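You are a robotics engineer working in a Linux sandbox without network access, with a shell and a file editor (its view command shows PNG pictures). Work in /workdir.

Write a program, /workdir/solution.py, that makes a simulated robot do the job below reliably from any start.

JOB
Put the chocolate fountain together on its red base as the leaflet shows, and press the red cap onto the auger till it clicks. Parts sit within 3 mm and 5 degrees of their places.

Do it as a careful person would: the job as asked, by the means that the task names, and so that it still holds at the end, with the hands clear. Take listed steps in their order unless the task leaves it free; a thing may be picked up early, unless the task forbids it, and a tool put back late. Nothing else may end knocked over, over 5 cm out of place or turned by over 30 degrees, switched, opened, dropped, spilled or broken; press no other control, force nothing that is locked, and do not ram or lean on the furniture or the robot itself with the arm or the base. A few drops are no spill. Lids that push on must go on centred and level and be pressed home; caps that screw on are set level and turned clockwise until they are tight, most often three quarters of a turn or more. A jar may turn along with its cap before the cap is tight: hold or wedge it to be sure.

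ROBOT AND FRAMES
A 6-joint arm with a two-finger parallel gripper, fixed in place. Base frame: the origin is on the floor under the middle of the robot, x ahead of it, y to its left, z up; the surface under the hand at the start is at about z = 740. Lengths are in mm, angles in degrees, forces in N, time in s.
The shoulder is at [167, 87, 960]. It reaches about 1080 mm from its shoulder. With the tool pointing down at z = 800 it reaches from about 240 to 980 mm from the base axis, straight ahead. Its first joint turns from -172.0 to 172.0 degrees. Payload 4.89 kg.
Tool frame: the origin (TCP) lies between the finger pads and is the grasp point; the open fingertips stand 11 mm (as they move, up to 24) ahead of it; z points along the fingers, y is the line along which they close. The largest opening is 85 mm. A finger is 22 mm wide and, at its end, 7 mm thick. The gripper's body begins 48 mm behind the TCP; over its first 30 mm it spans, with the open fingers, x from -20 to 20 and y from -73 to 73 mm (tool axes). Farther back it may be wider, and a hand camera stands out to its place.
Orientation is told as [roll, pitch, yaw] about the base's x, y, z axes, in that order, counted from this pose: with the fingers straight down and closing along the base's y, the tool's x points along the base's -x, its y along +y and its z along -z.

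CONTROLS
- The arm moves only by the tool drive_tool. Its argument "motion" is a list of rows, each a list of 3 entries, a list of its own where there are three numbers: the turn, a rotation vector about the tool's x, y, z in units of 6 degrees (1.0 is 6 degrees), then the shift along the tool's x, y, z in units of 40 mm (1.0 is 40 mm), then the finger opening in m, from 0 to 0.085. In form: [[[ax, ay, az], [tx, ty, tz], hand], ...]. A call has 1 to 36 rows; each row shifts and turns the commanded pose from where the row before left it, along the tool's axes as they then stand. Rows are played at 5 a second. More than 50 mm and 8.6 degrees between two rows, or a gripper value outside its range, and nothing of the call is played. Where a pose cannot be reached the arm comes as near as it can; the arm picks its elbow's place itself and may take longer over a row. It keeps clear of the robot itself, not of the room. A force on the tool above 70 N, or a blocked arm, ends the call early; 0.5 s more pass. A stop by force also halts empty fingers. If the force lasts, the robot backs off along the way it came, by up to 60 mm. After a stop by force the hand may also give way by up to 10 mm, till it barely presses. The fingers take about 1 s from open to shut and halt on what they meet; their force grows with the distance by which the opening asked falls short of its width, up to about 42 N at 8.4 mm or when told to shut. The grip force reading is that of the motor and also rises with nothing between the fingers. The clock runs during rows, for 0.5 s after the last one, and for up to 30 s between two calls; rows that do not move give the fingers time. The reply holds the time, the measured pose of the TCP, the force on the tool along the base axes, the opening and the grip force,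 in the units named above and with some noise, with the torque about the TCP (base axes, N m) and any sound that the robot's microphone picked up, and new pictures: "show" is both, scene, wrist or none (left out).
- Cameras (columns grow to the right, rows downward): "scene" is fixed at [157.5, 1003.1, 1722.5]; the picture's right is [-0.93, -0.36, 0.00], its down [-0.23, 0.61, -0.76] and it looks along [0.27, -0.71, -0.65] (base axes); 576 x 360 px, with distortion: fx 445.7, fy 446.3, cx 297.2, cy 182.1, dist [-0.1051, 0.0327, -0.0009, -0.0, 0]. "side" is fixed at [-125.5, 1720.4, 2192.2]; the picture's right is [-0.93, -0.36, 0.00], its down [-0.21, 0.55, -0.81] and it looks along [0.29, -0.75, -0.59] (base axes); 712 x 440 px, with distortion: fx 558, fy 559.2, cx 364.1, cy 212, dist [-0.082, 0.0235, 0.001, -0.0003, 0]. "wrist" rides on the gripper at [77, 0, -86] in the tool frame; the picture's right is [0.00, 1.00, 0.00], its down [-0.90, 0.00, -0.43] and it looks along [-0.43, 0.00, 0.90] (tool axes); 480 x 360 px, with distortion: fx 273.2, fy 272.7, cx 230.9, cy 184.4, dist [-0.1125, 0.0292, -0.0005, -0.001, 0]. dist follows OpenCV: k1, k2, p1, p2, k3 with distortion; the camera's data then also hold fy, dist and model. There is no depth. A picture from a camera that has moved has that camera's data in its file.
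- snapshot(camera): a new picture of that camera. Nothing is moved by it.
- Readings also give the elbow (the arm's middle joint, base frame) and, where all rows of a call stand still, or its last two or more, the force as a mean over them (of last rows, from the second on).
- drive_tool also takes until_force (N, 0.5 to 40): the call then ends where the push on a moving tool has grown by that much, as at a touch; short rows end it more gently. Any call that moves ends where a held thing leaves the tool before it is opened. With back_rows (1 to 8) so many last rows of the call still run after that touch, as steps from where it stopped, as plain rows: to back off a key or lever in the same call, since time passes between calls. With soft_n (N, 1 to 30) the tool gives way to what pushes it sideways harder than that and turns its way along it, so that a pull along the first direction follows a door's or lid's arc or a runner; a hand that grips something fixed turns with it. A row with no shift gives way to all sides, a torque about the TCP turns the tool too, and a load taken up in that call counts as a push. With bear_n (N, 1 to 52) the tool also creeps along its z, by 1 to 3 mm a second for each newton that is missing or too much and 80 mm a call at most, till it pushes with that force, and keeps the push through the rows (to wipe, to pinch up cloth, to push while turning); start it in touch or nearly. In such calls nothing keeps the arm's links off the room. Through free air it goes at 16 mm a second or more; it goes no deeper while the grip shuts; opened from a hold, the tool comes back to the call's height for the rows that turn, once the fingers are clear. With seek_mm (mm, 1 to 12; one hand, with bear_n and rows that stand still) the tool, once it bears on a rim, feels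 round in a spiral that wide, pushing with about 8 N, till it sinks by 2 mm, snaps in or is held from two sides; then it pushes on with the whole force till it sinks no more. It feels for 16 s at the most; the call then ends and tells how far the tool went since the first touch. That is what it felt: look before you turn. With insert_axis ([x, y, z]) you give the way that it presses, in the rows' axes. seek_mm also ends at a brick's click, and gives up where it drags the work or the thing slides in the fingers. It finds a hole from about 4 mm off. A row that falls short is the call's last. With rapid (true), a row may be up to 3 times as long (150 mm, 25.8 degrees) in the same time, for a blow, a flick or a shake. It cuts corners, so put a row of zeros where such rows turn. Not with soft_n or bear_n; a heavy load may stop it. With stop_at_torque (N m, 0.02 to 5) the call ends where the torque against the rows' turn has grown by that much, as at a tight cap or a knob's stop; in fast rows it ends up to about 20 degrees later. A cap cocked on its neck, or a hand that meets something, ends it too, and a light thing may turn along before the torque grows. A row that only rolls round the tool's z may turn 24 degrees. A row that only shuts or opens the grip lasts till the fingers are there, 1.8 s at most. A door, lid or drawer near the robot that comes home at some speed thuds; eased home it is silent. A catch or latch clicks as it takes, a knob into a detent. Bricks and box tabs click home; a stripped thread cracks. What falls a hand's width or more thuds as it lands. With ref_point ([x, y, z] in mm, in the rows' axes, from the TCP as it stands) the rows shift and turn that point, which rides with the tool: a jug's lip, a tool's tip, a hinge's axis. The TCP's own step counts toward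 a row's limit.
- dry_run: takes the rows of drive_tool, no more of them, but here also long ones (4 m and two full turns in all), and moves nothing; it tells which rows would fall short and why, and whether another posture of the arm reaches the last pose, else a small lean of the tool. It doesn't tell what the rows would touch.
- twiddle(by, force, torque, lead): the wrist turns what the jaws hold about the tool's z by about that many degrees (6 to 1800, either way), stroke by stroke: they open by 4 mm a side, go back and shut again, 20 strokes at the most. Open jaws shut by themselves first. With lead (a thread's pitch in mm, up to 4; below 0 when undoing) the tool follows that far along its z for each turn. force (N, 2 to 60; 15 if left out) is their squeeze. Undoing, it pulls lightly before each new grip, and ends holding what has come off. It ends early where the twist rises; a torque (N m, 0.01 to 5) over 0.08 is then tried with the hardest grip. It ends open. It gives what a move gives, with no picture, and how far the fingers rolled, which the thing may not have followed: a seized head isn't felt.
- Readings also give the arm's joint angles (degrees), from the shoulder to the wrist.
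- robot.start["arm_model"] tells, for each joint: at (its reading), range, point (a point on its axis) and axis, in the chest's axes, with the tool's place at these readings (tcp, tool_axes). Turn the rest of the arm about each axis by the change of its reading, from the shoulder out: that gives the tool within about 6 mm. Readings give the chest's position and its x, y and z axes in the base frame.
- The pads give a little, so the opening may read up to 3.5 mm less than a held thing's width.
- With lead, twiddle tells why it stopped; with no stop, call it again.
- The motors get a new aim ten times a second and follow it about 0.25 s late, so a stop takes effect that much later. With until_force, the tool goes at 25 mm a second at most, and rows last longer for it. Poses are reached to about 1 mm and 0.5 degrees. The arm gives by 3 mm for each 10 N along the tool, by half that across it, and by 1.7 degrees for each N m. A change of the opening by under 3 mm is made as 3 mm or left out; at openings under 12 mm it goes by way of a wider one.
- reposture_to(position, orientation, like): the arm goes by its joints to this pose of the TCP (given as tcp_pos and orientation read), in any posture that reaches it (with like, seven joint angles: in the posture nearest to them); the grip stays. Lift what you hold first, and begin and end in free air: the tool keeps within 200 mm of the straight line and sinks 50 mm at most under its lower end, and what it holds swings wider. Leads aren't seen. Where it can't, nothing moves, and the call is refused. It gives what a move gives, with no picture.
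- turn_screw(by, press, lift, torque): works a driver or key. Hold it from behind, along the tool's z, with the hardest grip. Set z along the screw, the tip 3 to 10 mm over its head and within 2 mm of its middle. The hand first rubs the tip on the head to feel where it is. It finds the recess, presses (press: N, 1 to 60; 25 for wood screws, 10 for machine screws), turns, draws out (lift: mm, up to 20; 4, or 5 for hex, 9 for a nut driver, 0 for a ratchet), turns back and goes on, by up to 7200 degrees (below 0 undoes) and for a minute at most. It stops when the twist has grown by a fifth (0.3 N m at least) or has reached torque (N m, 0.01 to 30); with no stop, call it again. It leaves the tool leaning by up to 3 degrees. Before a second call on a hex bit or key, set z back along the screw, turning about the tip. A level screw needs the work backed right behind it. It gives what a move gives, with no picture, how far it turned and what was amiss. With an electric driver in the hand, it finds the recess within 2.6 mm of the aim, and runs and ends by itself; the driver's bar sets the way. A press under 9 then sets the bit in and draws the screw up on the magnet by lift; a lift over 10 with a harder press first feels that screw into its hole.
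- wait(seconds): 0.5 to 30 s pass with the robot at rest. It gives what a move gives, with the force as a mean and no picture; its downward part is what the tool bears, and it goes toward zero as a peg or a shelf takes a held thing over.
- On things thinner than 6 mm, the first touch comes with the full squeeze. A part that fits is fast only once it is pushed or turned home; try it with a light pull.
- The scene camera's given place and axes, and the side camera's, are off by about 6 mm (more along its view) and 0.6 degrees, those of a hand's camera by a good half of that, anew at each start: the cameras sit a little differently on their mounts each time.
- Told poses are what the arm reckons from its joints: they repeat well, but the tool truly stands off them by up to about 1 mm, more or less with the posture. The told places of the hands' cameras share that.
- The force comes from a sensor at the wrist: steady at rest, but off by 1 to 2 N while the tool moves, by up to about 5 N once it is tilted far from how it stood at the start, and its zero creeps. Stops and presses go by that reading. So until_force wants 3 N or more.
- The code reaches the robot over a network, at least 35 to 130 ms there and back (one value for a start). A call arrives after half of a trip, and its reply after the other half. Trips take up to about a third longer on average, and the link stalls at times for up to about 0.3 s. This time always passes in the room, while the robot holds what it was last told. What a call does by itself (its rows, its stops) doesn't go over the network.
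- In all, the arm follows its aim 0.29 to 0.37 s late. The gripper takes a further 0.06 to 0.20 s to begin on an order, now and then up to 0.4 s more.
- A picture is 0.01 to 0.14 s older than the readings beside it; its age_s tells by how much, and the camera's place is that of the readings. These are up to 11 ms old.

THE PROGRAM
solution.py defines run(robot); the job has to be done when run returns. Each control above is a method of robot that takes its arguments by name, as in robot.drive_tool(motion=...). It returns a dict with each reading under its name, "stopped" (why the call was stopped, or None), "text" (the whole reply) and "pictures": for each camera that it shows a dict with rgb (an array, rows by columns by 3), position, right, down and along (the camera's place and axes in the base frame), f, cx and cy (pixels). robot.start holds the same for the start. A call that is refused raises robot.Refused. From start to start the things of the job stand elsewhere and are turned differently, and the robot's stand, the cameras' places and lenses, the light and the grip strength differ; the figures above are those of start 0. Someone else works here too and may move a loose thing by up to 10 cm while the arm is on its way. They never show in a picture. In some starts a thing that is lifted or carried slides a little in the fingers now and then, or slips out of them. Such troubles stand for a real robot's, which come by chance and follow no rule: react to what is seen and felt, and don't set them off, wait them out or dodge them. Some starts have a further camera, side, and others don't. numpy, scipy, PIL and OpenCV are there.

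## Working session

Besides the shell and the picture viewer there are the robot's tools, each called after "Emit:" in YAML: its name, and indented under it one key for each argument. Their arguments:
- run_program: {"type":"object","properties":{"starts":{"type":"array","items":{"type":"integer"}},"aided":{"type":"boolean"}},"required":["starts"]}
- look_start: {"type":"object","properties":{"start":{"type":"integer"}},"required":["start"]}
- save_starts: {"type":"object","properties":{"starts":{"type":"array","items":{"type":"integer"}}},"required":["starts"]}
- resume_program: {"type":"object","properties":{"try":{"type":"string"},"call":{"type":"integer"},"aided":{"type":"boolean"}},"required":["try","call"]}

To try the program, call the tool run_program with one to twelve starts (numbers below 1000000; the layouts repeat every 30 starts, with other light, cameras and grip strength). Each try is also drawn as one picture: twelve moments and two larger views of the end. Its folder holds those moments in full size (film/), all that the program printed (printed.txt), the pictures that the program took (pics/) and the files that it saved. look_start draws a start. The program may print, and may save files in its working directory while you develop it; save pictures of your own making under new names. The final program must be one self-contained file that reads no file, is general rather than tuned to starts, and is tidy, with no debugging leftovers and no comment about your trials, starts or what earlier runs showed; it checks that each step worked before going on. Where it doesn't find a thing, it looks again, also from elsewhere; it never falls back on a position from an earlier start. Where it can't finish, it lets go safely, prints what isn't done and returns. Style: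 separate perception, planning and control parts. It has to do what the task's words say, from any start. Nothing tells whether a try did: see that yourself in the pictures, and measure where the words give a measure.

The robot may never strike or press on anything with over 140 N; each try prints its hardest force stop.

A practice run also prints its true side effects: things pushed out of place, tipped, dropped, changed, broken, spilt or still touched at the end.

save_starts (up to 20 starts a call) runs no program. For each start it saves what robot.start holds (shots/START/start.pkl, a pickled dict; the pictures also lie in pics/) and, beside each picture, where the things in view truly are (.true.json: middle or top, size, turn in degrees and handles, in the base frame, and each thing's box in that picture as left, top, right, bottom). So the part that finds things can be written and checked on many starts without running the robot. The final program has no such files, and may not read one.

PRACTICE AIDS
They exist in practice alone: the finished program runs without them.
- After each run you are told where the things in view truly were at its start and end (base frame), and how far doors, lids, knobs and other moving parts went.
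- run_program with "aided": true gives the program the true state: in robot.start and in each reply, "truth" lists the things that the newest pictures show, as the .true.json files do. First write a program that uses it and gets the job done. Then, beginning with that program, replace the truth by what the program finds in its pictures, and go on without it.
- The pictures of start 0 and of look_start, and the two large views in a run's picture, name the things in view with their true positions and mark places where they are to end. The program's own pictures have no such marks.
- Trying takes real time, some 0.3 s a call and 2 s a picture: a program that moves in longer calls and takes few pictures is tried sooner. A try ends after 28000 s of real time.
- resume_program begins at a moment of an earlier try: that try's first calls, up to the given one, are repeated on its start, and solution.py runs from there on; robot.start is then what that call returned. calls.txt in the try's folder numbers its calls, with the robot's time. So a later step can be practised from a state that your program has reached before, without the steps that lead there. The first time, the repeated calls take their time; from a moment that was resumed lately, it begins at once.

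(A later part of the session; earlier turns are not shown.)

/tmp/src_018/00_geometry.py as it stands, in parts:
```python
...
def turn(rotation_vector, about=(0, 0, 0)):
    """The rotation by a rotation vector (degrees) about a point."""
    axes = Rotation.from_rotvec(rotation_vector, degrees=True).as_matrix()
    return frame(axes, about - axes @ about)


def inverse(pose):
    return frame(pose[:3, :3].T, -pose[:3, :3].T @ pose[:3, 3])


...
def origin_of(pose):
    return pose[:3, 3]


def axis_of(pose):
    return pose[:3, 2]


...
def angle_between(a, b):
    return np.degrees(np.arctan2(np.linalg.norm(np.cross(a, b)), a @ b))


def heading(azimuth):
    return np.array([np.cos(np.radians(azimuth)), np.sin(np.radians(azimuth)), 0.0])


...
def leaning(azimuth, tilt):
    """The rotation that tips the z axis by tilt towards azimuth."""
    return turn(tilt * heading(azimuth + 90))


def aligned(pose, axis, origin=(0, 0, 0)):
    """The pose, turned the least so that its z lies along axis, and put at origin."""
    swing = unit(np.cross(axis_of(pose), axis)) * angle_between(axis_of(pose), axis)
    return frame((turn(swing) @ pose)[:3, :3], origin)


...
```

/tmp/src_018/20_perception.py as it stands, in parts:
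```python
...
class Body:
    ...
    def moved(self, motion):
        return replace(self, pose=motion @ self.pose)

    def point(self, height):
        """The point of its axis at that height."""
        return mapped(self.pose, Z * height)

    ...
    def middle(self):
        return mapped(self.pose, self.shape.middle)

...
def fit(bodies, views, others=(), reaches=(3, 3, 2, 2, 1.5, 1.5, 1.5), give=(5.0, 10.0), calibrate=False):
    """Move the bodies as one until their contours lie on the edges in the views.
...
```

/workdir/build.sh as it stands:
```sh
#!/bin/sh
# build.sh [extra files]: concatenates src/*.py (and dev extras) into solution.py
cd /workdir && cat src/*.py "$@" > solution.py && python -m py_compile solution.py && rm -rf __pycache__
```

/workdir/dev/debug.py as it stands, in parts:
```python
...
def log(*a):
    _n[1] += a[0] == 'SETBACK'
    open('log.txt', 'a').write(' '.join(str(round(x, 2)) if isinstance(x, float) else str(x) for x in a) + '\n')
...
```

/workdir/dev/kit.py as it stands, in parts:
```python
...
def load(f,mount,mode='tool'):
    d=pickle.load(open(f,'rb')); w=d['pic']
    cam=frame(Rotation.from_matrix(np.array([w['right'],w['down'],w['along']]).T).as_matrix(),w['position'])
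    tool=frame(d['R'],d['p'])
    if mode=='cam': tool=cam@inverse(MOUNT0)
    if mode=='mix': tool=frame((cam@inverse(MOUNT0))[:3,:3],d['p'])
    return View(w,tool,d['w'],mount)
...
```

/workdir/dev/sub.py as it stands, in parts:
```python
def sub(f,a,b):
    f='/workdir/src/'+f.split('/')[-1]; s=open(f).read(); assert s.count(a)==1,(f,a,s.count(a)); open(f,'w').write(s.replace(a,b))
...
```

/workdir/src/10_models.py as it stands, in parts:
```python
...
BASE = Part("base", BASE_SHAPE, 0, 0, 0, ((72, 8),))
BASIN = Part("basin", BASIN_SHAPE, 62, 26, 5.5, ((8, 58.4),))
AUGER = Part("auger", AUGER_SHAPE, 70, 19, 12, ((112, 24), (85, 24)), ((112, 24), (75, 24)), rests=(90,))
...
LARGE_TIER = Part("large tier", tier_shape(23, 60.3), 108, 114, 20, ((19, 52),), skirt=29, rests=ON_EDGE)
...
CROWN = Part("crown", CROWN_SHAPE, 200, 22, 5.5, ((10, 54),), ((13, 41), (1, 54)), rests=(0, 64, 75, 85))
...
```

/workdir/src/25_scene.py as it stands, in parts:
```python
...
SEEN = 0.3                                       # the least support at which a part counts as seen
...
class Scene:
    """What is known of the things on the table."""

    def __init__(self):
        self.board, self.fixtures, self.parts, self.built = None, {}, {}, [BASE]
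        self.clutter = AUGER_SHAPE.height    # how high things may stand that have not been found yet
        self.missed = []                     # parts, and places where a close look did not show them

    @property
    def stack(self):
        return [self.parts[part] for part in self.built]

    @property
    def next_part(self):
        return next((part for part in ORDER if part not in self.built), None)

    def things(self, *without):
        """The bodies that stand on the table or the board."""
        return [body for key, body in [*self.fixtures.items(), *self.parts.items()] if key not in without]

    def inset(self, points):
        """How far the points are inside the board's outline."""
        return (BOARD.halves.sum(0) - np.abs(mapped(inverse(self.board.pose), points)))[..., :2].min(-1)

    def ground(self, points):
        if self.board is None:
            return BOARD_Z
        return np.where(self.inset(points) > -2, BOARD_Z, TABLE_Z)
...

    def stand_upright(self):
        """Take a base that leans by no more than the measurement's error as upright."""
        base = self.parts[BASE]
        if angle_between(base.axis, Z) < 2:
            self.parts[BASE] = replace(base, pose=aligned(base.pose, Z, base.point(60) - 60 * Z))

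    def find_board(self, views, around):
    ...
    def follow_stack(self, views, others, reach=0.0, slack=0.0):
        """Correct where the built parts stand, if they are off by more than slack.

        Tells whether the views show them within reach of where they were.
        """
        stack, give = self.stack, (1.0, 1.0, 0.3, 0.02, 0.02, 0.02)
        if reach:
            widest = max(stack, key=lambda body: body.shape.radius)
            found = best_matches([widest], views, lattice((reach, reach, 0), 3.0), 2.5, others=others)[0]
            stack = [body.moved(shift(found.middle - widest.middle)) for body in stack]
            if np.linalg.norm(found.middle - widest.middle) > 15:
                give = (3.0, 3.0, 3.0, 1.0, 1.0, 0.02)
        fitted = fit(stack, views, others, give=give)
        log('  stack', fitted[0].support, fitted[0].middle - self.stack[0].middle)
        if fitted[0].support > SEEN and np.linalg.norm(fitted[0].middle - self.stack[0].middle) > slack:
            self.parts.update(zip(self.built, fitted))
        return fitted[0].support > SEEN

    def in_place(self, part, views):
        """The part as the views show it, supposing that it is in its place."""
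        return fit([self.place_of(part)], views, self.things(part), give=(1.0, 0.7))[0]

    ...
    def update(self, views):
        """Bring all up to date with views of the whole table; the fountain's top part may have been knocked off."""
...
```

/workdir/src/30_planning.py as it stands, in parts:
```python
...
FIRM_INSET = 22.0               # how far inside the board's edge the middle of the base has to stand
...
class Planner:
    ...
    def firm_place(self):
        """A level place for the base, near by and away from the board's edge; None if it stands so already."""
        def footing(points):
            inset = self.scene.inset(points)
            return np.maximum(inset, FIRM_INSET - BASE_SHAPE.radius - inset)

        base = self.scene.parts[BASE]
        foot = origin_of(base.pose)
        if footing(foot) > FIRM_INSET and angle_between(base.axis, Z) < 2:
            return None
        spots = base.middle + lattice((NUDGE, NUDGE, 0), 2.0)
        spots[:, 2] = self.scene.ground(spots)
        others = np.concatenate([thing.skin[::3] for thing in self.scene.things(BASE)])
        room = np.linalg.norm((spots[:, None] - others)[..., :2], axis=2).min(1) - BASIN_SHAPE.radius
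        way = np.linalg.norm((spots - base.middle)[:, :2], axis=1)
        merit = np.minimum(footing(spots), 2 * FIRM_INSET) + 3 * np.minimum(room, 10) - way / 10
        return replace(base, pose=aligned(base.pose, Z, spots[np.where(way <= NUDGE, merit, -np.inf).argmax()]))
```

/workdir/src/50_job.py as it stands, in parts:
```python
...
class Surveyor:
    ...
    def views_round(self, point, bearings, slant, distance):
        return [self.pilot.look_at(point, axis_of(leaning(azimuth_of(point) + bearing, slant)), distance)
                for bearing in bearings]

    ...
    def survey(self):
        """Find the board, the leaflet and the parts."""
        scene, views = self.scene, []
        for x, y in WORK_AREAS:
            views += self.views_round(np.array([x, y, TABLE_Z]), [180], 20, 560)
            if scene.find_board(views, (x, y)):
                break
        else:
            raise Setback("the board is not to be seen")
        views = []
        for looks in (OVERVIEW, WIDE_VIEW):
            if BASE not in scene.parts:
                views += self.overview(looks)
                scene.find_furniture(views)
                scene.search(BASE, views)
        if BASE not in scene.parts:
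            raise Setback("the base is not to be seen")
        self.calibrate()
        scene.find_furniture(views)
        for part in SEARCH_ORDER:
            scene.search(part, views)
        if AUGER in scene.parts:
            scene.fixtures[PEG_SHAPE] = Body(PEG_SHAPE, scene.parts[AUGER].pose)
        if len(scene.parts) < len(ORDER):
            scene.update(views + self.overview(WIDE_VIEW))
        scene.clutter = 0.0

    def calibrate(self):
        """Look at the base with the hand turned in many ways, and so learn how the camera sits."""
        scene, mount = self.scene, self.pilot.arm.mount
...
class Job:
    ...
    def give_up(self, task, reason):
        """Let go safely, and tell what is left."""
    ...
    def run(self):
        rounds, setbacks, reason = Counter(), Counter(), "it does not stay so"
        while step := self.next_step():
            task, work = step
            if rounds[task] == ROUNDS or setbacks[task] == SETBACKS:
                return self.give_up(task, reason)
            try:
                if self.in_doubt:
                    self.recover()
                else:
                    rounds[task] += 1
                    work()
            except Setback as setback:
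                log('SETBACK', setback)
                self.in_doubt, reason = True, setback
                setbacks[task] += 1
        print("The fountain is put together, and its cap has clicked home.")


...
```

```bash
cd /workdir; sed -n 1,135p runs/020_start401/log.txt | cut -c1-190 | grep -vE "^\s+#[0-9]+ .* w 85" | head -110; ls runs/020_start401 | head
```

```text
search base [(0.7, array([601., 302., 792.]), 7)]
calibrated [ 75.86   2.26 -86.03] [602.04 305.01 789.2 ] 7.54 [0.78 0.77 0.72 0.71 0.72 0.81]
MOUNT [[-0.00014299254225624494, -0.902069344286825, -0.4315911000600787, 75.8556526353486], [0.9999961357890347, -0.0013272242947428225, 0.002442720342079687, 2.255038317316584], [-0.002776
search basin [(0.77, array([805., 527., 767.]), 0)]
search large tier [(0.56, array([ 652., -126.,  764.]), 1)]
search middle tier [(0.62, array([642.,  55., 764.]), 1)]
search small tier [(0.54, array([ 838., -195.,  762.]), 10)]
search crown [(0.56, array([869.,  27., 760.]), 1)]
search auger [(0.61, array([850., 326., 825.]), 0)]
search cap [(0.31, array([930., 214., 750.]), 89)]
search tower [(0.48, array([880., 258., 820.]), 0)]
inspect base [601.93 305.12 789.64] [-0.13  0.    0.99] [0.69 0.76] moved [-0.12  0.11  0.44]
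LEVEL [645.93 311.12 749.  ] -8.62 29.63
   #16 83.8 9  [587.9, 305.2, 896.4] [-2.2, -7.4, 13.2] F [0.3, -0.2, 0.0] w 22.4  
pre-grasp 0.03 [ 0. -0. -0.] slant [ 0.  0. -1.] 0.2
SETBACK the base has moved
  stack 0.72 [-53.17 -11.15  -4.83]
  confirm basin 0.74 [0.1  0.13 0.2 ]
  confirm large tier 0.55 [-0.19  0.17  0.22]
  confirm middle tier 0.62 [-0.04 -0.2   0.26]
  confirm small tier 0.56 [-0.64  0.57  1.63]
  confirm crown 0.55 [-0.48 -0.1   0.54]
  confirm auger 0.62 [ 0.13 -0.2   0.33]
  confirm cap 0.44 [0.92 1.47 2.09]
  confirm tower 0.46 [ 0.05 -0.16  0.31]
  stack 0.64 [-0.36  0.53 -0.3 ]
inspect basin [805.43 527.47 767.  ] [-0. -0.  1.] [0.83 0.86] moved [ 0.32  0.29 -0.24]
misfit basin [346.74 -56.58   1.14]
   #29 128.2 9  [780.8, 516.2, 829.7] [-0.1, -25.2, 25.6] F [0.6, -1.4, -0.1] w 72.4  
pre-grasp 0.73 [-0.07 -0.02  0.  ] slant [-0.42  0.   -0.91] 0.25
   #30 132.1 14 {'until_force': 5.0} [801.9, 525.4, 779.6] [-0.1, -25.2, 25.6] F [0.5, -1.4, -0.4] w 72.4  
   #31 134.1 3  [801.8, 525.7, 780.0] [-0.1, -25.2, 25.6] F [-0.3, -2.1, 0.6] w 58.1  
   #32 135.7 4  [802.1, 526.0, 820.1] [-0.1, -25.2, 25.6] F [0.6, -1.6, -2.5] w 58.1  
   #33 139.9 16  [543.6, 293.9, 872.5] [-1.4, -26.0, 17.2] F [0.9, -1.7, -1.9] w 58.1  
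  slid/swung 0.68 0.68
  slid 0.68
load [0. 0. 0.] 0.0
  stack 0.57 [-0.13 -0.12 -0.07]
hover 0.9 [1.01 0.47 0.69] [-0.4   0.05  0.19]
   #34 141.9 1  [542.4, 294.5, 871.6] [-0.9, -25.8, 16.9] F [1.0, -1.8, -2.1] w 58.1  
   #35 145.0 12 {'until_force': 5.0} [543.9, 294.4, 833.4] [-0.9, -25.8, 16.9] F [0.8, -1.7, -2.1] w 58.1 stopped in row 12: the force on the tool changed by as much as was asked; the comman
gap -0.05 True
   #36 146.6 3  [543.2, 294.1, 833.5] [-0.9, -25.8, 17.0] F [0.6, -1.8, -0.2] w 66.9  
   #37 148.6 6  [520.0, 287.5, 883.0] [-0.9, -25.8, 17.0] F [0.7, -1.4, -0.4] w 66.9  
  stack 0.4 [0.03 0.33 0.02]
  seated/free 0.75 0.75
inspect basin [548.01 295.37 819.92] [-0.01 -0.    1.  ] [1.   1.01] moved [ 0.33  0.55 -0.57]
misfit basin [ 0.37 -0.6   0.91]
inspect auger [850.22 326.29 825.29] [ 0. -0.  1.] [0.6  0.56] moved [0.22 0.17 0.26]
misfit auger [304.15 -67.02   1.42]
   #42 166.8 18  [850.8, 325.5, 940.8] [0.2, 0.2, -35.5] F [0.4, -0.3, 0.2] w 37.6  
pre-grasp 0.6 [-0.01  0.08  0.02] slant [ 0.  0. -1.] 0.63
   #43 170.7 14 {'until_force': 5.0} [850.6, 325.1, 885.5] [0.2, 0.2, -35.5] F [0.4, 0.0, 0.5] w 37.6  
   #44 172.4 3  [850.6, 325.1, 885.7] [0.2, 0.2, -35.5] F [0.3, -0.1, 0.9] w 23.5  
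   #45 174.0 4  [850.5, 325.1, 926.0] [0.2, 0.2, -35.5] F [0.3, -0.3, -0.4] w 23.5  
   #46 178.2 16  [545.4, 297.3, 978.3] [-0.8, -1.0, 23.5] F [0.4, -0.1, 0.2] w 23.5  
  slid/swung 0.66 0.67
  slid 0.66
load [-0.01  0.   -0.5 ] 0.0
  stack 0.76 [ 0.34  0.04 -0.22]
hover 0.2 [0.01 0.   0.5 ] [ 0.  0. -0.]
   #47 179.7 1  [545.4, 297.3, 978.3] [-0.8, -1.0, 23.5] F [0.2, -0.2, 0.4] w 23.5  
   #48 182.4 10 {'until_force': 5.0} [546.1, 296.7, 946.7] [-1.1, -0.9, 23.5] F [0.7, -0.1, 1.0] w 23.5 stopped in row 10: the force on the tool changed by as much as was asked; the commande
gap 0.31 True
   #49 183.9 3  [545.5, 297.4, 946.8] [-0.6, -0.8, 23.5] F [0.2, -0.3, 0.3] w 32.3  
   #50 185.9 6  [544.6, 298.0, 1002.3] [-0.6, -0.8, 23.5] F [0.5, -0.2, -0.6] w 32.3  
  stack 0.76 [ 0.53  0.12 -0.33]
  seated/free 0.34 0.59
inspect auger [548.5  294.97 886.43] [0. 0. 1.] [0.57 0.57] moved [ 2.13 -0.77 -0.07]
misfit auger [1.82 0.23 1.33]
inspect tower [880.12 257.91 820.17] [ 0. -0.  1.] [0.55 0.62] moved [-0.04  0.37  0.08]
misfit tower [333.91 -63.99   1.31]
   #55 201.8 9  [880.5, 257.4, 944.9] [0.2, -0.1, 15.5] F [0.2, -0.3, 0.1] w 47.3  
pre-grasp 0.57 [ 0.09 -0.29  0.1 ] slant [ 0.  0. -1.] 0.43
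   #56 205.7 14 {'until_force': 5.0} [879.9, 257.8, 890.4] [0.2, -0.1, 15.5] F [0.2, 0.1, 0.6] w 47.3  
   #57 207.8 3  [879.9, 257.8, 890.6] [0.2, -0.1, 15.5] F [0.1, 0.0, 0.6] w 32.8  
   #58 209.4 4  [880.0, 257.9, 930.2] [0.2, -0.1, 15.5] F [-0.1, 0.0, -1.2] w 32.8  
   #59 215.0 22  [542.7, 298.3, 1115.6] [-0.7, -0.8, 21.5] F [0.0, -0.6, -1.1] w 32.3  
  slid/swung 0.61 0.67
  slid 0.61
load [0. 0. 1.] 0.0
  stack 0.68 [-0.21  0.01 -0.12]
hover 1.19 [-0.  0. -1.] [ 0. -0. -0.]
   #60 216.5 1  [542.7, 298.1, 1116.9] [-0.7, -0.8, 21.5] F [0.1, -0.4, -1.2] w 32.3  
   #61 224.5 36 {'until_force': 5.0} [545.3, 297.6, 973.1] [-0.7, -0.8, 21.5] F [0.4, -0.1, -0.9] w 32.3  
   #62 226.8 8 {'until_force': 5.0} [545.8, 297.3, 949.3] [-0.7, -1.0, 21.5] F [1.1, -0.3, 0.3] w 32.3 stopped in row 8: the force on the tool changed by as much as was asked; the commanded 
gap 0.82 True
   #63 228.4 3  [545.8, 297.3, 949.2] [-0.7, -1.0, 21.5] F [0.3, -0.2, 0.3] w 40.7  
   #64 230.4 6  [544.5, 297.6, 1004.4] [-0.7, -1.0, 21.5] F [0.0, -0.1, -0.3] w 40.7  
   #65 232.4 6  [544.5, 357.2, 1013.0] [-22.9, 2.1, 25.0] F [0.5, -1.2, 1.4] w 84.7  
   #66 235.1 9  [596.7, 257.9, 1012.4] [22.1, 2.5, 31.6] F [-0.3, 1.4, -0.5] w 84.7  
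  stack 0.56 [ 0.12 -0.06 -0.17]
  seated/free 0.57 0.57
inspect tower [547.89 295.58 877.18] [-0.  0.  1.] [0.74 0.65] moved [ 0.79 -0.2   0.01]
misfit tower [0.69 0.16 1.07]
   #67 239.1 12  [689.6, -84.7, 887.1] [-23.0, 2.4, -14.1] F [0.4, 0.3, 1.3] w 84.7  
   #68 241.9 10  [670.7, -181.9, 883.9] [22.7, 1.8, -7.9] F [0.0, 0.6, -0.7] w 84.7  
inspect large tier [ 651.52 -125.65  764.28] [ 0. -0.  1.] [0.7  0.68] moved [-0.63 -0.07 -0.12]
misfit large tier [ 432.54 -104.5     1.3 ]
   #69 248.8 12  [690.8, -148.3, 829.1] [0.3, 45.2, -29.9] F [-0.1, 2.7, 0.1] w 66.0  
calls.txt
film
film.png
log.txt
p001.pkl
p002.pkl
p003.pkl
p004.pkl
p005.pkl
p006.pkl
```

```bash
cd /workdir; for p in cap crown auger tower; do echo == $p; grep -h "^misfit $p" runs/01[6-9]_*/log.txt runs/020_*/log.txt | tr -d '[]' | awk '{n=NF; if ($(n-2)<15) printf "%s/%s/%s  ", $(n-2), $(n-1), $n}'; echo; done; echo; grep -h "^final" runs/01[6-9]_*/log.txt runs/020_*/log.txt | tr -d '[]' | awk '{printf "%s/%s/%s  ", $2,$3,$4}'; echo; grep -H "SETBACK" runs/01[3-9]_*/log.txt runs/020_*/log.txt | grep -E "base|fountain"
```

```text
== cap
0.41/-0.63/0.32  0.8/0.67/0.05  1.36/1.24/0.07  0.3/1.3/0.19  0.71/0.75/0.25  9.03/2.68/136.69  9.09/2.57/136.88  9.05/2.52/136.64  8.99/2.9/136.59  0.77/0.2/0.03  0.66/0.38/0.12  1.05/0.8/0.18  0.68/0.45/0.2  0.98/0.38/0.17  0.78/-0.41/0.23  0.82/0.47/0.16  0.69/0.32/0.24  0.32/0.46/0.07  1.32/0.6/0.26  0.3/0.24/0.03  0.85/0.5/0.04  0.45/0.67/0.21  0.54/0.42/0.28  0.19/0.4/0.04  0.25/-0.06/0.11  0.45/0.65/0.12  0.43/0.49/0.08  0.38/0.22/0.14  3.35/0.03/1.64  3.82/0.88/4.76  3.59/1.07/1.76  4.21/0.73/1.08  3.14/1.17/3.92  3.27/0.64/1.43  3.74/0.74/1.63  3.2/0.91/5.42  3.58/0.67/2.47  3.52/-0.02/1.59  4.03/0.57/1.46  4.12/0.9/1.56  1.18/0.58/0.33  1.3/0.39/0.22  0.45/-0.45/0.14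  0.83/0.12/0.05  0.41/0.57/0.22  0.83/0.14/0.14  0.72/0.41/0.1  
== crown
0.69/0.35/0.1  0.68/0.48/0.25  0.83/0.08/0.62  0.27/0.27/0.34  0.32/-0.12/0.26  1.23/0.6/0.33  0.68/0.25/0.25  0.72/0.02/0.17  0.73/0.09/0.15  0.93/-0.11/0.29  0.6/-0.3/0.22  1.6/0.32/0.44  1.48/0.45/0.62  0.56/0.2/0.15  0.13/0.01/0.25  0.23/-0.1/0.57  0.7/0.04/0.08  0.81/0.13/0.2  0.78/-0.1/0.19  0.38/0.26/0.42  0.53/0.09/0.3  0.37/-0.05/0.19  0.61/0.21/0.16  0.56/0.57/0.07  0.54/0.15/0.17  0.68/0.03/0.17  1.34/0.26/0.21  0.26/0.23/0.26  0.11/0.3/0.05  1.09/-0.08/0.09  1.27/0.07/0.64  0.69/0.06/0.09  0.65/-0.14/0.13  0.63/0.27/0.28  0.91/-0.04/0.26  0.14/-0.04/0.18  0.35/0.23/0.22  0.1/0.42/0.15  
== auger
0.32/0.23/0.17  0.65/0.17/0.21  0.94/0.23/0.54  0.54/-0.03/0.43  0.47/0.07/0.27  1.04/0.27/0.46  0.78/0.15/0.21  0.77/0.23/0.26  0.86/0.27/0.62  0.77/0.25/0.33  0.36/0.22/0.31  0.91/0.06/0.19  0.65/-0.16/0.24  0.53/0.31/0.23  0.31/0.24/0.28  0.58/0.13/0.42  1.15/0.07/0.27  1.11/0.05/0.26  1.18/0.35/0.21  0.47/0.39/0.23  0.08/0.17/0.26  0.66/0.36/0.17  0.14/0.06/0.18  0.44/0.3/0.19  0.62/0.12/0.27  0.23/0.25/0.28  1.82/0.23/1.33  0.75/0.23/0.25  0.54/0.66/0.69  0.41/0.3/0.21  0.18/0.13/0.02  0.43/0.12/0.39  0.15/0.34/0.25  0.93/0.1/0.22  
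== tower
1.17/0.09/0.14  0.79/0.24/0.2  0.57/0.01/0.47  0.3/0.28/0.28  0.37/0.16/0.25  1.41/-0.12/0.38  0.5/0.05/0.27  0.35/0.13/0.07  1.21/0.31/0.53  0.56/-0.02/0.4  0.22/0.11/0.15  1.01/-0.08/0.17  0.5/0.26/0.11  0.68/0.06/0.22  0.92/-0.22/0.21  0.68/0.13/0.28  1.39/-0.2/0.43  0.49/-0.25/0.26  0.84/0.17/0.17  0.71/0.33/0.1  0.64/0./0.3  0.67/0.01/0.14  0.81/-0.03/0.12  0.88/0./0.05  0.85/0.37/0.22  0.55/-0.06/0.13  0.69/0.16/1.07  0.54/0.09/0.1  0.66/0.66/0.38  0.75/0.04/0.41  0.95/0.04/0.16  0.84/0.08/0.29  0.61/0.25/0.12  0.42/0.15/0.13  

0.45/-0.83/0.1  0.78/0.37/0.03  0.77/-0.24/0.13  0.28/0.08/0.24  0.73/-0.55/0.28  0.68/-0.42/0.19  1.47/-0.81/0.11  0.79/-0.24/0.38  0.51/-0.81/0.28  0.52/-0.64/0.13  0.83/-0.58/0.2  0.99/-0.72/0.1  0.44/-0.74/0.29  0.35/-0.84/0.12  1.41/-0.51/0.32  0.53/-0.77/0.08  0.67/-0.53/0.16  0.44/-0.1/0.16  0.4/-0.53/0.33  0.26/-0.78/0.01  0.32/-1.26/0.13  0.62/-0.31/0.24  0.44/-0.27/0.14  0.79/-1.11/0.07  0.91/-0.23/0.21  1.11/-0.06/0.14  0.18/-0.16/0.19  0.79/-0.53/0.18  0.65/-0.67/0.17  0.48/-0.55/0.13  0.9/-0.41/0.19  
runs/019_start403/log.txt:SETBACK the fountain is not where it was
runs/020_start401/log.txt:SETBACK the base has moved
```

```bash
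cd /workdir; cp -r src /tmp/src_020; python - <<'EOF'
exec(open('/workdir/dev/sub.py').read())
sub('25_scene.py', '''    def stand_upright(self):
        """Take a base that leans by no more than the measurement's error as upright."""
        base = self.parts[BASE]
        if angle_between(base.axis, Z) < 2:
            self.parts[BASE] = replace(base, pose=aligned(base.pose, Z, base.point(60) - 60 * Z))
''', '''    @property
    def is_upright(self):
        """Whether the base leans by no more than the measurement's error."""
        return angle_between(self.parts[BASE].axis, Z) < 2

    def stand_upright(self):
        """Take the built parts as exactly upright, if they are nearly so."""
        base = self.parts[BASE]
        if self.is_upright:
            righting = aligned(base.pose, Z, base.point(60) - 60 * Z) @ inverse(base.pose)
            self.parts.update(zip(self.built, [body.moved(righting) for body in self.stack]))
''')
sub('25_scene.py', '''        stack, give = self.stack, (1.0, 1.0, 0.3, 0.02, 0.02, 0.02)
''', '''        lean = 0.02 if self.is_upright else 0.2
        stack, give = self.stack, (1.0, 1.0, 0.3, lean, lean, 0.02)
''')
sub('25_scene.py', '''    def in_place(self, part, views):
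''', '''    def pin_down_stack(self, views):
        """Measure anew how the built parts stand and lean, after they have been moved."""
        pivot, others = self.stack[0].point(BASIN.seat), self.things(*self.built)
        tips = [np.eye(4)] + [turn(5 * heading(azimuth), pivot) for azimuth in range(0, 360, 60)]
        fits = [fit([body.moved(tip) for body in self.stack], views, others, reaches=(6, 4, 3, 2, 2, 1.5, 1.5))
                for tip in tips]
        best = max(fits, key=lambda bodies: bodies[0].support)
        log('  pinned stack', best[0].support, best[0].middle - self.stack[0].middle, best[0].axis)
        if best[0].support > SEEN:
            self.parts.update(zip(self.built, best))
            self.stand_upright()

    def in_place(self, part, views):
''')
sub('50_job.py', '''        scene, views = self.scene, []
        scene.clutter = max(''', '''        scene, views, stood = self.scene, [], self.scene.stack[0].middle
        scene.clutter = max(''')
sub('50_job.py', '''        scene.clutter = 0.0
        scene.follow_stack(self.close_views''', '''        scene.clutter = 0.0
        if np.linalg.norm(scene.stack[0].middle - stood) > 5:
            scene.pin_down_stack(self.views_round(scene.stack[0].point(90), (90, 180, 270), 40, 300))
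        scene.follow_stack(self.close_views''')
sub('30_planning.py', '''        if footing(foot) > FIRM_INSET and angle_between(base.axis, Z) < 2:''', '''        if footing(foot) > FIRM_INSET and self.scene.is_upright:''')
sub('50_job.py', '''        rounds, setbacks, reason = Counter(), Counter(), "it does not stay so"
''', '''        rounds, setbacks, reasons = Counter(), Counter(), {}
''')
sub('50_job.py', '''                return self.give_up(task, reason)
''', '''                return self.give_up(task, reasons.get(task, "it does not stay so"))
''')
sub('50_job.py', '''                self.in_doubt, reason = True, setback
''', '''                self.in_doubt, reasons[task] = True, setback
''')
EOF
./build.sh dev/debug.py; python dev/lint.py; cat dev/debug.py; cat dev/flipper.py
```

```text
missing attrs set()
unused set()
long lines [1921, 1927]


import pickle, time
np.set_printoptions(precision=2, suppress=True, linewidth=200)
_n = [0, 0]
_TRUTH = {}
def log(*a):
    _n[1] += a[0] == 'SETBACK'
    open('log.txt', 'a').write(' '.join(str(round(x, 2)) if isinstance(x, float) else str(x) for x in a) + '\n')
_STD = ('text','truth','pictures','t','tcp_pos','orientation','force','torque','grip_width','grasp_force','joint angles','elbow','chest position','chest axes','mean force','stopped')
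class Spy:
    def __init__(self, robot): self.robot, self.start, self.Refused = robot, robot.start, robot.Refused
    def __getattr__(self, name):
        def call(**k):
            d = getattr(self.robot, name)(**k); _n[0] += 1
            ex = {a: b for a, b in d.items() if a not in _STD and not a.startswith('joints allow') and not a.startswith('stopped')}
            opt = {a: b for a, b in k.items() if a not in ('motion', 'show')}
            log('   #%d' % _n[0], d.get('t'), len(k.get('motion', ())), opt or '', d.get('tcp_pos'), d.get('orientation'), 'F', d.get('force'), 'w', d.get('grip_width'), (d.get('stopped') or '')[:110], ex or '')
            for t in d.get('truth') or (): _TRUTH[t['name']] = t
            if d.get('pictures'):
                pickle.dump({a: b for a, b in d.items() if a != 'text'}, open('p%03d.pkl' % _n[0], 'wb'))
            if d.get('t', 0) > 1700 or _n[1] > 14: raise SystemError('dev limit')
            return d
        return call

_run = run
def run(robot):
    import traceback
    t0 = time.process_time()
    try: _run(Spy(robot))
    except Exception: log(traceback.format_exc()); print(traceback.format_exc()[-400:])
    log('cpu', time.process_time() - t0)


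_TN = {'base': 'fountain base', 'basin': 'fountain basin', 'auger': 'auger', 'tower': 'fountain tower', 'large tier': 'large tier', 'middle tier': 'middle tier', 'small tier': 'small tier', 'crown': 'fountain crown', 'cap': 'auger cap'}
def _insist(job, work, *a):
    for _ in range(4):
        try:
            if job.in_doubt: job.recover()
            return work(*a)
        except Setback as e:
            log('SETBACK', e); job.in_doubt = True
def _flip(job, part, tilts):
    scene, planner, fitter = job.scene, job.planner, job.fitter
    for _ in range(3):
        views = job.surveyor.inspect(part)
        now = angle_between(scene.parts[part].axis, Z)
        log('NOW', part.name, now, _TRUTH.get(_TN[part.name]))
        if abs(now - tilts[0]) < 20: return
        for tilt in tilts:
            move, goal = planner.transfer(part, all_grips(part), list(planner.resting_places(part, [tilt]))[:16], LIFT * Z)
            if move: break
        if not move: return
        log('FLIP', part.name, now, tilt)
        fitter.take(move, views); fitter.carry_to([goal])
        if tilt != tilts[0]:
            job.surveyor.lose(part, scene.parts[part].middle); job.surveyor.take_stock()
def _flip_run(self):
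    _insist(self, self.survey)
    k = int(sum(self.scene.parts[BASE].middle[:2]) // 10) % len(_PLANS)
    for part, tilts in _PLANS[k]:
        _n[1] = 0
        _insist(self, _flip, self, part, tilts)
    _n[1] = 0
    log('JOB')
    _job_run(self)
_job_run = Job.run
Job.run = _flip_run
_UP = (180, 150, 130, 120, 110, 100, 90)
_PLANS = [[(SMALL_TIER, _UP), (CAP, (180, 170)), (TOWER, (90,))], [(SMALL_TIER, _UP), (CAP, (0,)), (AUGER, (90,))]]
```

Emit:
run_program:
  starts: [401,420,421,422,423,424,425,426,427,428]
  aided: true

```text
start 401: the program ran to its end; ended at 703 s after 203 calls; force stops 0; side effects: none; picture: runs/021_start401/film.png
truly, at the start (base frame, mm): fountain base middle [602.0, 305.0, 789.0], turned 89.0 degrees; fountain basin middle [806.0, 528.0, 767.0], turned -167.0 degrees; auger middle [850.0, 326.0, 825.0], turned -89.0 degrees; fountain tower middle [880.0, 258.0, 820.0], turned 1.0 degrees; large tier middle [652.0, -126.0, 764.0], turned 113.0 degrees; middle tier middle [642.0, 55.0, 764.0], turned -69.0 degrees; small tier middle [838.0, -195.0, 761.0], turned -23.0 degrees; fountain crown middle [868.0, 26.0, 760.0], turned 145.0 degrees; auger cap middle [931.0, 216.0, 751.0], turned 14.0 degrees
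truly, at the end (base frame, mm): fountain base middle [646.0, 311.0, 792.0], turned 89.0 degrees; fountain basin middle [645.0, 311.0, 828.0], turned 171.0 degrees; auger middle [646.0, 310.0, 894.0], turned -28.0 degrees; fountain tower middle [645.0, 311.0, 885.0], turned -4.0 degrees; large tier middle [644.0, 311.0, 871.0], turned 113.0 degrees; middle tier middle [645.0, 311.0, 899.0], turned -45.0 degrees; small tier middle [645.0, 311.0, 926.0], turned 50.0 degrees; fountain crown middle [645.0, 312.0, 959.0], turned 173.0 degrees; auger cap middle [646.0, 310.0, 974.0], turned -15.0 degrees; dark draining board middle [757.0, 200.0, 754.0], turned -89.0 degrees; fountain leaflet middle [1039.0, 215.0, 873.0], turned -91.0 degrees
The fountain is put together, and its cap has clicked home.

start 420: the program ran to its end; ended at 472 s after 135 calls; force stops 0; side effects: none; picture: runs/021_start420/film.png
truly, at the start (base frame, mm): fountain base middle [510.0, 83.0, 793.0], turned 91.0 degrees; fountain basin middle [502.0, 381.0, 767.0], turned 37.0 degrees; auger middle [704.0, 183.0, 825.0], turned -92.0 degrees; fountain tower middle [668.0, 241.0, 820.0], turned -96.0 degrees; large tier middle [554.0, -309.0, 764.0], turned -13.0 degrees; middle tier middle [539.0, -74.0, 764.0], turned 101.0 degrees; small tier middle [737.0, -321.0, 760.0], turned -131.0 degrees; fountain crown middle [735.0, 80.0, 760.0], turned 97.0 degrees; auger cap middle [729.0, -89.0, 760.0], turned -10.0 degrees; dark draining board middle [605.0, 62.0, 754.0], turned -92.0 degrees
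truly, at the end (base frame, mm): fountain base middle [510.0, 83.0, 793.0], turned 91.0 degrees; fountain basin middle [510.0, 83.0, 829.0], turned 6.0 degrees; auger middle [510.0, 83.0, 895.0], turned -63.0 degrees; fountain tower middle [510.0, 83.0, 886.0], turned -98.0 degrees; large tier middle [509.0, 83.0, 872.0], turned 49.0 degrees; middle tier middle [510.0, 82.0, 900.0], turned 140.0 degrees; small tier middle [511.0, 83.0, 927.0], turned -102.0 degrees; fountain crown middle [511.0, 82.0, 960.0], turned 94.0 degrees; auger cap middle [510.0, 83.0, 974.0], turned 144.0 degrees; dark draining board middle [605.0, 62.0, 754.0], turned -92.0 degrees; fountain leaflet middle [897.0, -12.0, 873.0], turned -92.0 degrees
The fountain is put together, and its cap has clicked home.

start 421: the program ran to its end; ended at 409 s after 126 calls; force stops 0; side effects: none; picture: runs/021_start421/film.png
truly, at the start (base frame, mm): fountain base middle [633.0, 59.0, 793.0], turned -40.0 degrees; fountain basin middle [744.0, 407.0, 767.0], turned -48.0 degrees; auger middle [849.0, 171.0, 825.0], turned -92.0 degrees; fountain tower middle [850.0, 33.0, 820.0], turned 22.0 degrees; large tier middle [624.0, -314.0, 761.0], turned -80.0 degrees; middle tier middle [653.0, -152.0, 764.0], turned -7.0 degrees; small tier middle [893.0, -241.0, 762.0], turned -102.0 degrees; fountain crown middle [801.0, -167.0, 760.0], turned 176.0 degrees; auger cap middle [891.0, 180.0, 760.0], turned 147.0 degrees
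truly, at the end (base frame, mm): fountain base middle [633.0, 59.0, 793.0], turned -40.0 degrees; fountain basin middle [634.0, 59.0, 829.0], turned -73.0 degrees; auger middle [634.0, 59.0, 895.0], turned -97.0 degrees; fountain tower middle [634.0, 58.0, 886.0], turned 16.0 degrees; large tier middle [634.0, 58.0, 872.0], turned -24.0 degrees; middle tier middle [634.0, 58.0, 900.0], turned 23.0 degrees; small tier middle [634.0, 58.0, 927.0], turned -95.0 degrees; fountain crown middle [634.0, 58.0, 960.0], turned -172.0 degrees; auger cap middle [634.0, 59.0, 974.0], turned 161.0 degrees; dark draining board middle [750.0, 49.0, 754.0], turned -92.0 degrees; fountain leaflet middle [1039.0, 58.0, 873.0], turned -94.0 degrees
The fountain is put together, and its cap has clicked home.

start 422: the program ran to its end; ended at 415 s after 122 calls; force stops 0; side effects: none; picture: runs/021_start422/film.png
truly, at the start (base frame, mm): fountain base middle [681.0, 62.0, 793.0], turned -91.0 degrees; fountain basin middle [664.0, 349.0, 767.0], turned -118.0 degrees; auger middle [802.0, 135.0, 825.0], turned -92.0 degrees; fountain tower middle [813.0, 53.0, 820.0], turned -69.0 degrees; large tier middle [627.0, -314.0, 764.0], turned 39.0 degrees; middle tier middle [579.0, -129.0, 764.0], turned 63.0 degrees; small tier middle [836.0, -305.0, 763.0], turned 106.0 degrees; fountain crown middle [759.0, -127.0, 760.0], turned 85.0 degrees; auger cap middle [893.0, -128.0, 751.0], turned 156.0 degrees
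truly, at the end (base frame, mm): fountain base middle [681.0, 62.0, 793.0], turned -91.0 degrees; fountain basin middle [681.0, 62.0, 829.0], turned -142.0 degrees; auger middle [681.0, 62.0, 895.0], turned -106.0 degrees; fountain tower middle [680.0, 62.0, 886.0], turned -34.0 degrees; large tier middle [680.0, 61.0, 872.0], turned 79.0 degrees; middle tier middle [680.0, 62.0, 900.0], turned 73.0 degrees; small tier middle [681.0, 62.0, 927.0], turned 128.0 degrees; fountain crown middle [681.0, 62.0, 960.0], turned 85.0 degrees; auger cap middle [681.0, 62.0, 974.0], turned -144.0 degrees; dark draining board middle [702.0, 14.0, 754.0], turned -92.0 degrees; fountain leaflet middle [1001.0, 19.0, 873.0], turned -89.0 degrees
The fountain is put together, and its cap has clicked home.

start 423: the program ran to its end; ended at 810 s after 224 calls; force stops 0; side effects: none; picture: runs/021_start423/film.png
truly, at the start (base frame, mm): fountain base middle [555.0, 145.0, 789.0], turned 94.0 degrees; fountain basin middle [768.0, 484.0, 767.0], turned -84.0 degrees; auger middle [800.0, 275.0, 825.0], turned -90.0 degrees; fountain tower middle [711.0, 289.0, 820.0], turned -47.0 degrees; large tier middle [619.0, -176.0, 764.0], turned 100.0 degrees; middle tier middle [684.0, -35.0, 764.0], turned 176.0 degrees; small tier middle [558.0, -4.0, 763.0], turned 90.0 degrees; fountain crown middle [813.0, 78.0, 760.0], turned 57.0 degrees; auger cap middle [834.0, 364.0, 760.0], turned -145.0 degrees; dark draining board middle [705.0, 150.0, 754.0], turned -90.0 degrees
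truly, at the end (base frame, mm): fountain base middle [594.0, 145.0, 792.0], turned 94.0 degrees; fountain basin middle [594.0, 146.0, 828.0], turned -100.0 degrees; auger middle [594.0, 145.0, 894.0], turned -105.0 degrees; fountain tower middle [594.0, 145.0, 885.0], turned -79.0 degrees; large tier middle [595.0, 145.0, 871.0], turned 146.0 degrees; middle tier middle [594.0, 145.0, 899.0], turned -161.0 degrees; small tier middle [595.0, 145.0, 926.0], turned 143.0 degrees; fountain crown middle [594.0, 146.0, 959.0], turned 39.0 degrees; auger cap middle [594.0, 145.0, 974.0], turned -44.0 degrees; dark draining board middle [705.0, 150.0, 754.0], turned -90.0 degrees; fountain leaflet middle [986.0, 280.0, 873.0], turned -88.0 degrees
The fountain is put together, and its cap has clicked home.

start 424: the program ran to its end; ended at 479 s after 140 calls; force stops 0; side effects: none; picture: runs/021_start424/film.png
truly, at the start (base frame, mm): fountain base middle [570.0, 131.0, 793.0], turned 78.0 degrees; fountain basin middle [592.0, 495.0, 767.0], turned -174.0 degrees; auger middle [742.0, 294.0, 825.0], turned -89.0 degrees; fountain tower middle [846.0, 226.0, 808.0], turned 14.0 degrees; large tier middle [551.0, -198.0, 762.0], turned -142.0 degrees; middle tier middle [571.0, -21.0, 764.0], turned -11.0 degrees; small tier middle [737.0, -158.0, 764.0], turned 47.0 degrees; fountain crown middle [756.0, -44.0, 760.0], turned -150.0 degrees; auger cap middle [745.0, 152.0, 760.0], turned 164.0 degrees; dark draining board middle [650.0, 166.0, 754.0], turned -89.0 degrees
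truly, at the end (base frame, mm): fountain base middle [570.0, 131.0, 793.0], turned 78.0 degrees; fountain basin middle [571.0, 131.0, 829.0], turned 152.0 degrees; auger middle [571.0, 131.0, 895.0], turned -103.0 degrees; fountain tower middle [571.0, 131.0, 886.0], turned 11.0 degrees; large tier middle [571.0, 131.0, 872.0], turned -100.0 degrees; middle tier middle [571.0, 132.0, 900.0], turned 45.0 degrees; small tier middle [571.0, 132.0, 927.0], turned 70.0 degrees; fountain crown middle [571.0, 131.0, 960.0], turned -135.0 degrees; auger cap middle [571.0, 131.0, 974.0], turned 14.0 degrees; dark draining board middle [650.0, 166.0, 754.0], turned -89.0 degrees; fountain leaflet middle [939.0, 138.0, 873.0], turned -91.0 degrees
The fountain is put together, and its cap has clicked home.

start 425: the program ran to its end; ended at 422 s after 124 calls; force stops 0; side effects: none; picture: runs/021_start425/film.png
truly, at the start (base frame, mm): fountain base middle [713.0, 273.0, 793.0], turned -33.0 degrees; fountain basin middle [624.0, 486.0, 767.0], turned 86.0 degrees; auger middle [839.0, 340.0, 825.0], turned -91.0 degrees; fountain tower middle [840.0, 420.0, 820.0], turned -91.0 degrees; large tier middle [683.0, -175.0, 763.0], turned -56.0 degrees; middle tier middle [689.0, 101.0, 764.0], turned 103.0 degrees; small tier middle [641.0, -22.0, 764.0], turned 118.0 degrees; fountain crown middle [862.0, 188.0, 760.0], turned -51.0 degrees; auger cap middle [851.0, 272.0, 760.0], turned -127.0 degrees; dark draining board middle [743.0, 216.0, 754.0], turned -91.0 degrees
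truly, at the end (base frame, mm): fountain base middle [713.0, 273.0, 793.0], turned -33.0 degrees; fountain basin middle [714.0, 272.0, 829.0], turned 63.0 degrees; auger middle [713.0, 272.0, 895.0], turned -128.0 degrees; fountain tower middle [713.0, 272.0, 886.0], turned -101.0 degrees; large tier middle [714.0, 273.0, 872.0], turned -19.0 degrees; middle tier middle [713.0, 272.0, 900.0], turned 113.0 degrees; small tier middle [714.0, 273.0, 927.0], turned 135.0 degrees; fountain crown middle [713.0, 272.0, 960.0], turned -52.0 degrees; auger cap middle [713.0, 272.0, 974.0], turned 145.0 degrees; dark draining board middle [743.0, 216.0, 754.0], turned -91.0 degrees; fountain leaflet middle [1016.0, 227.0, 873.0], turned -91.0 degrees
The fountain is put together, and its cap has clicked home.

start 426: the program ran to its end; ended at 553 s after 158 calls; force stops 0; side effects: none; picture: runs/021_start426/film.png
truly, at the start (base frame, mm): fountain base middle [596.0, 296.0, 793.0], turned 136.0 degrees; fountain basin middle [649.0, 542.0, 767.0], turned -59.0 degrees; auger middle [792.0, 313.0, 825.0], turned -88.0 degrees; fountain tower middle [782.0, 384.0, 820.0], turned -34.0 degrees; large tier middle [593.0, -160.0, 763.0], turned 11.0 degrees; middle tier middle [616.0, 12.0, 764.0], turned -53.0 degrees; small tier middle [769.0, -155.0, 764.0], turned -68.0 degrees; fountain crown middle [792.0, 209.0, 760.0], turned 1.0 degrees; auger cap middle [752.0, -5.0, 760.0], turned 134.0 degrees
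truly, at the end (base frame, mm): fountain base middle [596.0, 296.0, 793.0], turned 136.0 degrees; fountain basin middle [596.0, 296.0, 829.0], turned -77.0 degrees; auger middle [596.0, 296.0, 895.0], turned -144.0 degrees; fountain tower middle [595.0, 296.0, 886.0], turned -37.0 degrees; large tier middle [595.0, 297.0, 872.0], turned 42.0 degrees; middle tier middle [595.0, 296.0, 900.0], turned -12.0 degrees; small tier middle [595.0, 296.0, 927.0], turned -44.0 degrees; fountain crown middle [595.0, 296.0, 960.0], turned -4.0 degrees; auger cap middle [596.0, 296.0, 974.0], turned -23.0 degrees; dark draining board middle [701.0, 185.0, 754.0], turned -88.0 degrees
The fountain is put together, and its cap has clicked home.

start 427: the program ran to its end; ended at 467 s after 134 calls; force stops 0; side effects: none; picture: runs/021_start427/film.png
truly, at the start (base frame, mm): fountain base middle [659.0, 33.0, 793.0], turned -92.0 degrees; fountain basin middle [627.0, 256.0, 767.0], turned -170.0 degrees; auger middle [803.0, 154.0, 825.0], turned -92.0 degrees; fountain tower middle [806.0, 234.0, 820.0], turned -92.0 degrees; large tier middle [649.0, -316.0, 764.0], turned -103.0 degrees; middle tier middle [561.0, -122.0, 764.0], turned -22.0 degrees; small tier middle [775.0, -271.0, 764.0], turned -92.0 degrees; fountain crown middle [748.0, -172.0, 760.0], turned 94.0 degrees; auger cap middle [788.0, -4.0, 760.0], turned -149.0 degrees; dark draining board middle [704.0, 32.0, 754.0], turned -92.0 degrees
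truly, at the end (base frame, mm): fountain base middle [659.0, 33.0, 793.0], turned -92.0 degrees; fountain basin middle [659.0, 34.0, 829.0], turned -174.0 degrees; auger middle [659.0, 33.0, 895.0], turned -109.0 degrees; fountain tower middle [658.0, 33.0, 886.0], turned -107.0 degrees; large tier middle [659.0, 33.0, 872.0], turned -66.0 degrees; middle tier middle [658.0, 33.0, 900.0], turned 3.0 degrees; small tier middle [659.0, 33.0, 927.0], turned -64.0 degrees; fountain crown middle [658.0, 34.0, 960.0], turned 107.0 degrees; auger cap middle [659.0, 33.0, 974.0], turned -49.0 degrees; dark draining board middle [704.0, 32.0, 754.0], turned -92.0 degrees; fountain leaflet middle [978.0, 26.0, 873.0], turned -90.0 degrees
The fountain is put together, and its cap has clicked home.

start 428: the program ran to its end; ended at 398 s after 125 calls; force stops 0; side effects: none; picture: runs/021_start428/film.png
truly, at the start (base frame, mm): fountain base middle [553.0, 44.0, 793.0], turned -72.0 degrees; fountain basin middle [561.0, 305.0, 767.0], turned 177.0 degrees; auger middle [755.0, 160.0, 825.0], turned -91.0 degrees; fountain tower middle [707.0, 242.0, 820.0], turned 179.0 degrees; large tier middle [532.0, -326.0, 761.0], turned 95.0 degrees; middle tier middle [631.0, -116.0, 764.0], turned -168.0 degrees; small tier middle [687.0, -266.0, 764.0], turned 104.0 degrees; fountain crown middle [751.0, -136.0, 760.0], turned -110.0 degrees; auger cap middle [673.0, 125.0, 760.0], turned 175.0 degrees; dark draining board middle [658.0, 37.0, 754.0], turned -91.0 degrees; fountain leaflet middle [923.0, 43.0, 873.0], turned -91.0 degrees
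truly, at the end (base frame, mm): fountain base middle [553.0, 44.0, 793.0], turned -72.0 degrees; fountain basin middle [554.0, 44.0, 829.0], turned 148.0 degrees; auger middle [553.0, 44.0, 895.0], turned -78.0 degrees; fountain tower middle [553.0, 44.0, 886.0], turned 148.0 degrees; large tier middle [554.0, 44.0, 872.0], turned 120.0 degrees; middle tier middle [552.0, 44.0, 900.0], turned -144.0 degrees; small tier middle [553.0, 44.0, 927.0], turned 131.0 degrees; fountain crown middle [554.0, 44.0, 960.0], turned -97.0 degrees; auger cap middle [553.0, 44.0, 974.0], turned 161.0 degrees; dark draining board middle [658.0, 37.0, 754.0], turned -91.0 degrees; fountain leaflet middle [923.0, 43.0, 873.0], turned -91.0 degrees
The fountain is put together, and its cap has clicked home.
```

```bash
cd /workdir; grep -HE "SETBACK|DROPPED|LAY OUT|LEVEL|pinned" runs/021_*/log.txt | sed 's#runs/021_start##; s#/log.txt##' | cut -c1-150
```

```text
401:LEVEL [646.11 311.19 749.  ] -8.43 29.83
401:SETBACK the arm was stopped on its way
401:DROPPED at [ 762.42  230.8  1133.94]
401:SETBACK the arm was stopped on its way
401:DROPPED at [ 837.89 -193.99  955.25]
401:SETBACK the arm was stopped on its way
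401:DROPPED at [ 789.54  -86.91 1038.06]
401:LAY OUT [817.54 200.79 759.97] [ 0.24 -0.97  0.  ]
420:SETBACK the cap has moved
423:LEVEL [599.25 145.54 749.  ] -3.63 34.4
423:SETBACK the tower did not come up
423:DROPPED at [710.96 289.34 859.12]
423:SETBACK the tower is not where it was
423:SETBACK the arm was stopped on its way
423:DROPPED at [ 711.16  289.27 1000.91]
423:SETBACK the tower is not where it was
423:SETBACK the arm was stopped on its way
423:DROPPED at [ 562.71   12.18 1037.29]
424:SETBACK the cap has moved
426:SETBACK the arm was stopped on its way
426:DROPPED at [628.52 444.01 908.31]
426:SETBACK the middle tier did not come up
426:DROPPED at [616.81  12.3  803.89]
427:SETBACK the basin has moved
```

```bash
cd /workdir; cat > dev/faker.py <<'EOF'


# dev only: spoil the belief about the stack, as if it had been moved
_step = Job.next_step
def _fake_step(self):
    scene = self.scene
    if self.surveyed and not hasattr(self, 'plan'):
        k = int(sum(scene.parts[BASE].middle[:2]) // 10)
        self.plan = [BASIN, LARGE_TIER, AUGER, CROWN][k % 4]
        if not scene.is_upright and self.plan is not BASIN:
            self.nudges = 3
        log('PLAN', self.plan.name, scene.is_upright)
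    if self.surveyed and scene.next_part is self.plan and not self.in_doubt:
        self.plan = 0
        base = scene.parts[BASE]
        k = base.middle[0] * 37
        new = aligned(base.pose, axis_of(leaning(k, 7.5)) if scene.is_upright else Z, origin_of(base.pose) + 62 * heading(k * 3) + 4 * Z)
        motion = new @ inverse(base.pose)
        log('FAKE', base.middle, base.axis, '->', base.moved(motion).middle, axis_of(new))
        scene.parts.update(zip(scene.built, [b.moved(motion) for b in scene.stack]))
    return _step(self)
Job.next_step = _fake_step
EOF
./build.sh dev/debug.py dev/faker.py; python - <<'EOF'
import json,glob
for s in range(30):
    t=json.load(open(glob.glob(f'/workdir/shots/{s}/pics/*scene*.true.json')[0])) if glob.glob(f'/workdir/shots/{s}/pics/*scene*.true.json') else None
    if t is None: print(s,'none'); continue
    th = t['things'] if isinstance(t,dict) and 'things' in t else t
    b=[x for x in th if x['name']=='fountain base']
    if b:
        m=b[0]['middle']; print(s, m, ['BASIN','LT','AUGER','CROWN'][int((m[0]+m[1])//10)%4], round((m[0]+m[1])%10), end=' | ')
EOF
```

```text
Traceback (most recent call last):
  File "<stdin>", line 8, in <module>
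KeyError: 'middle'
```

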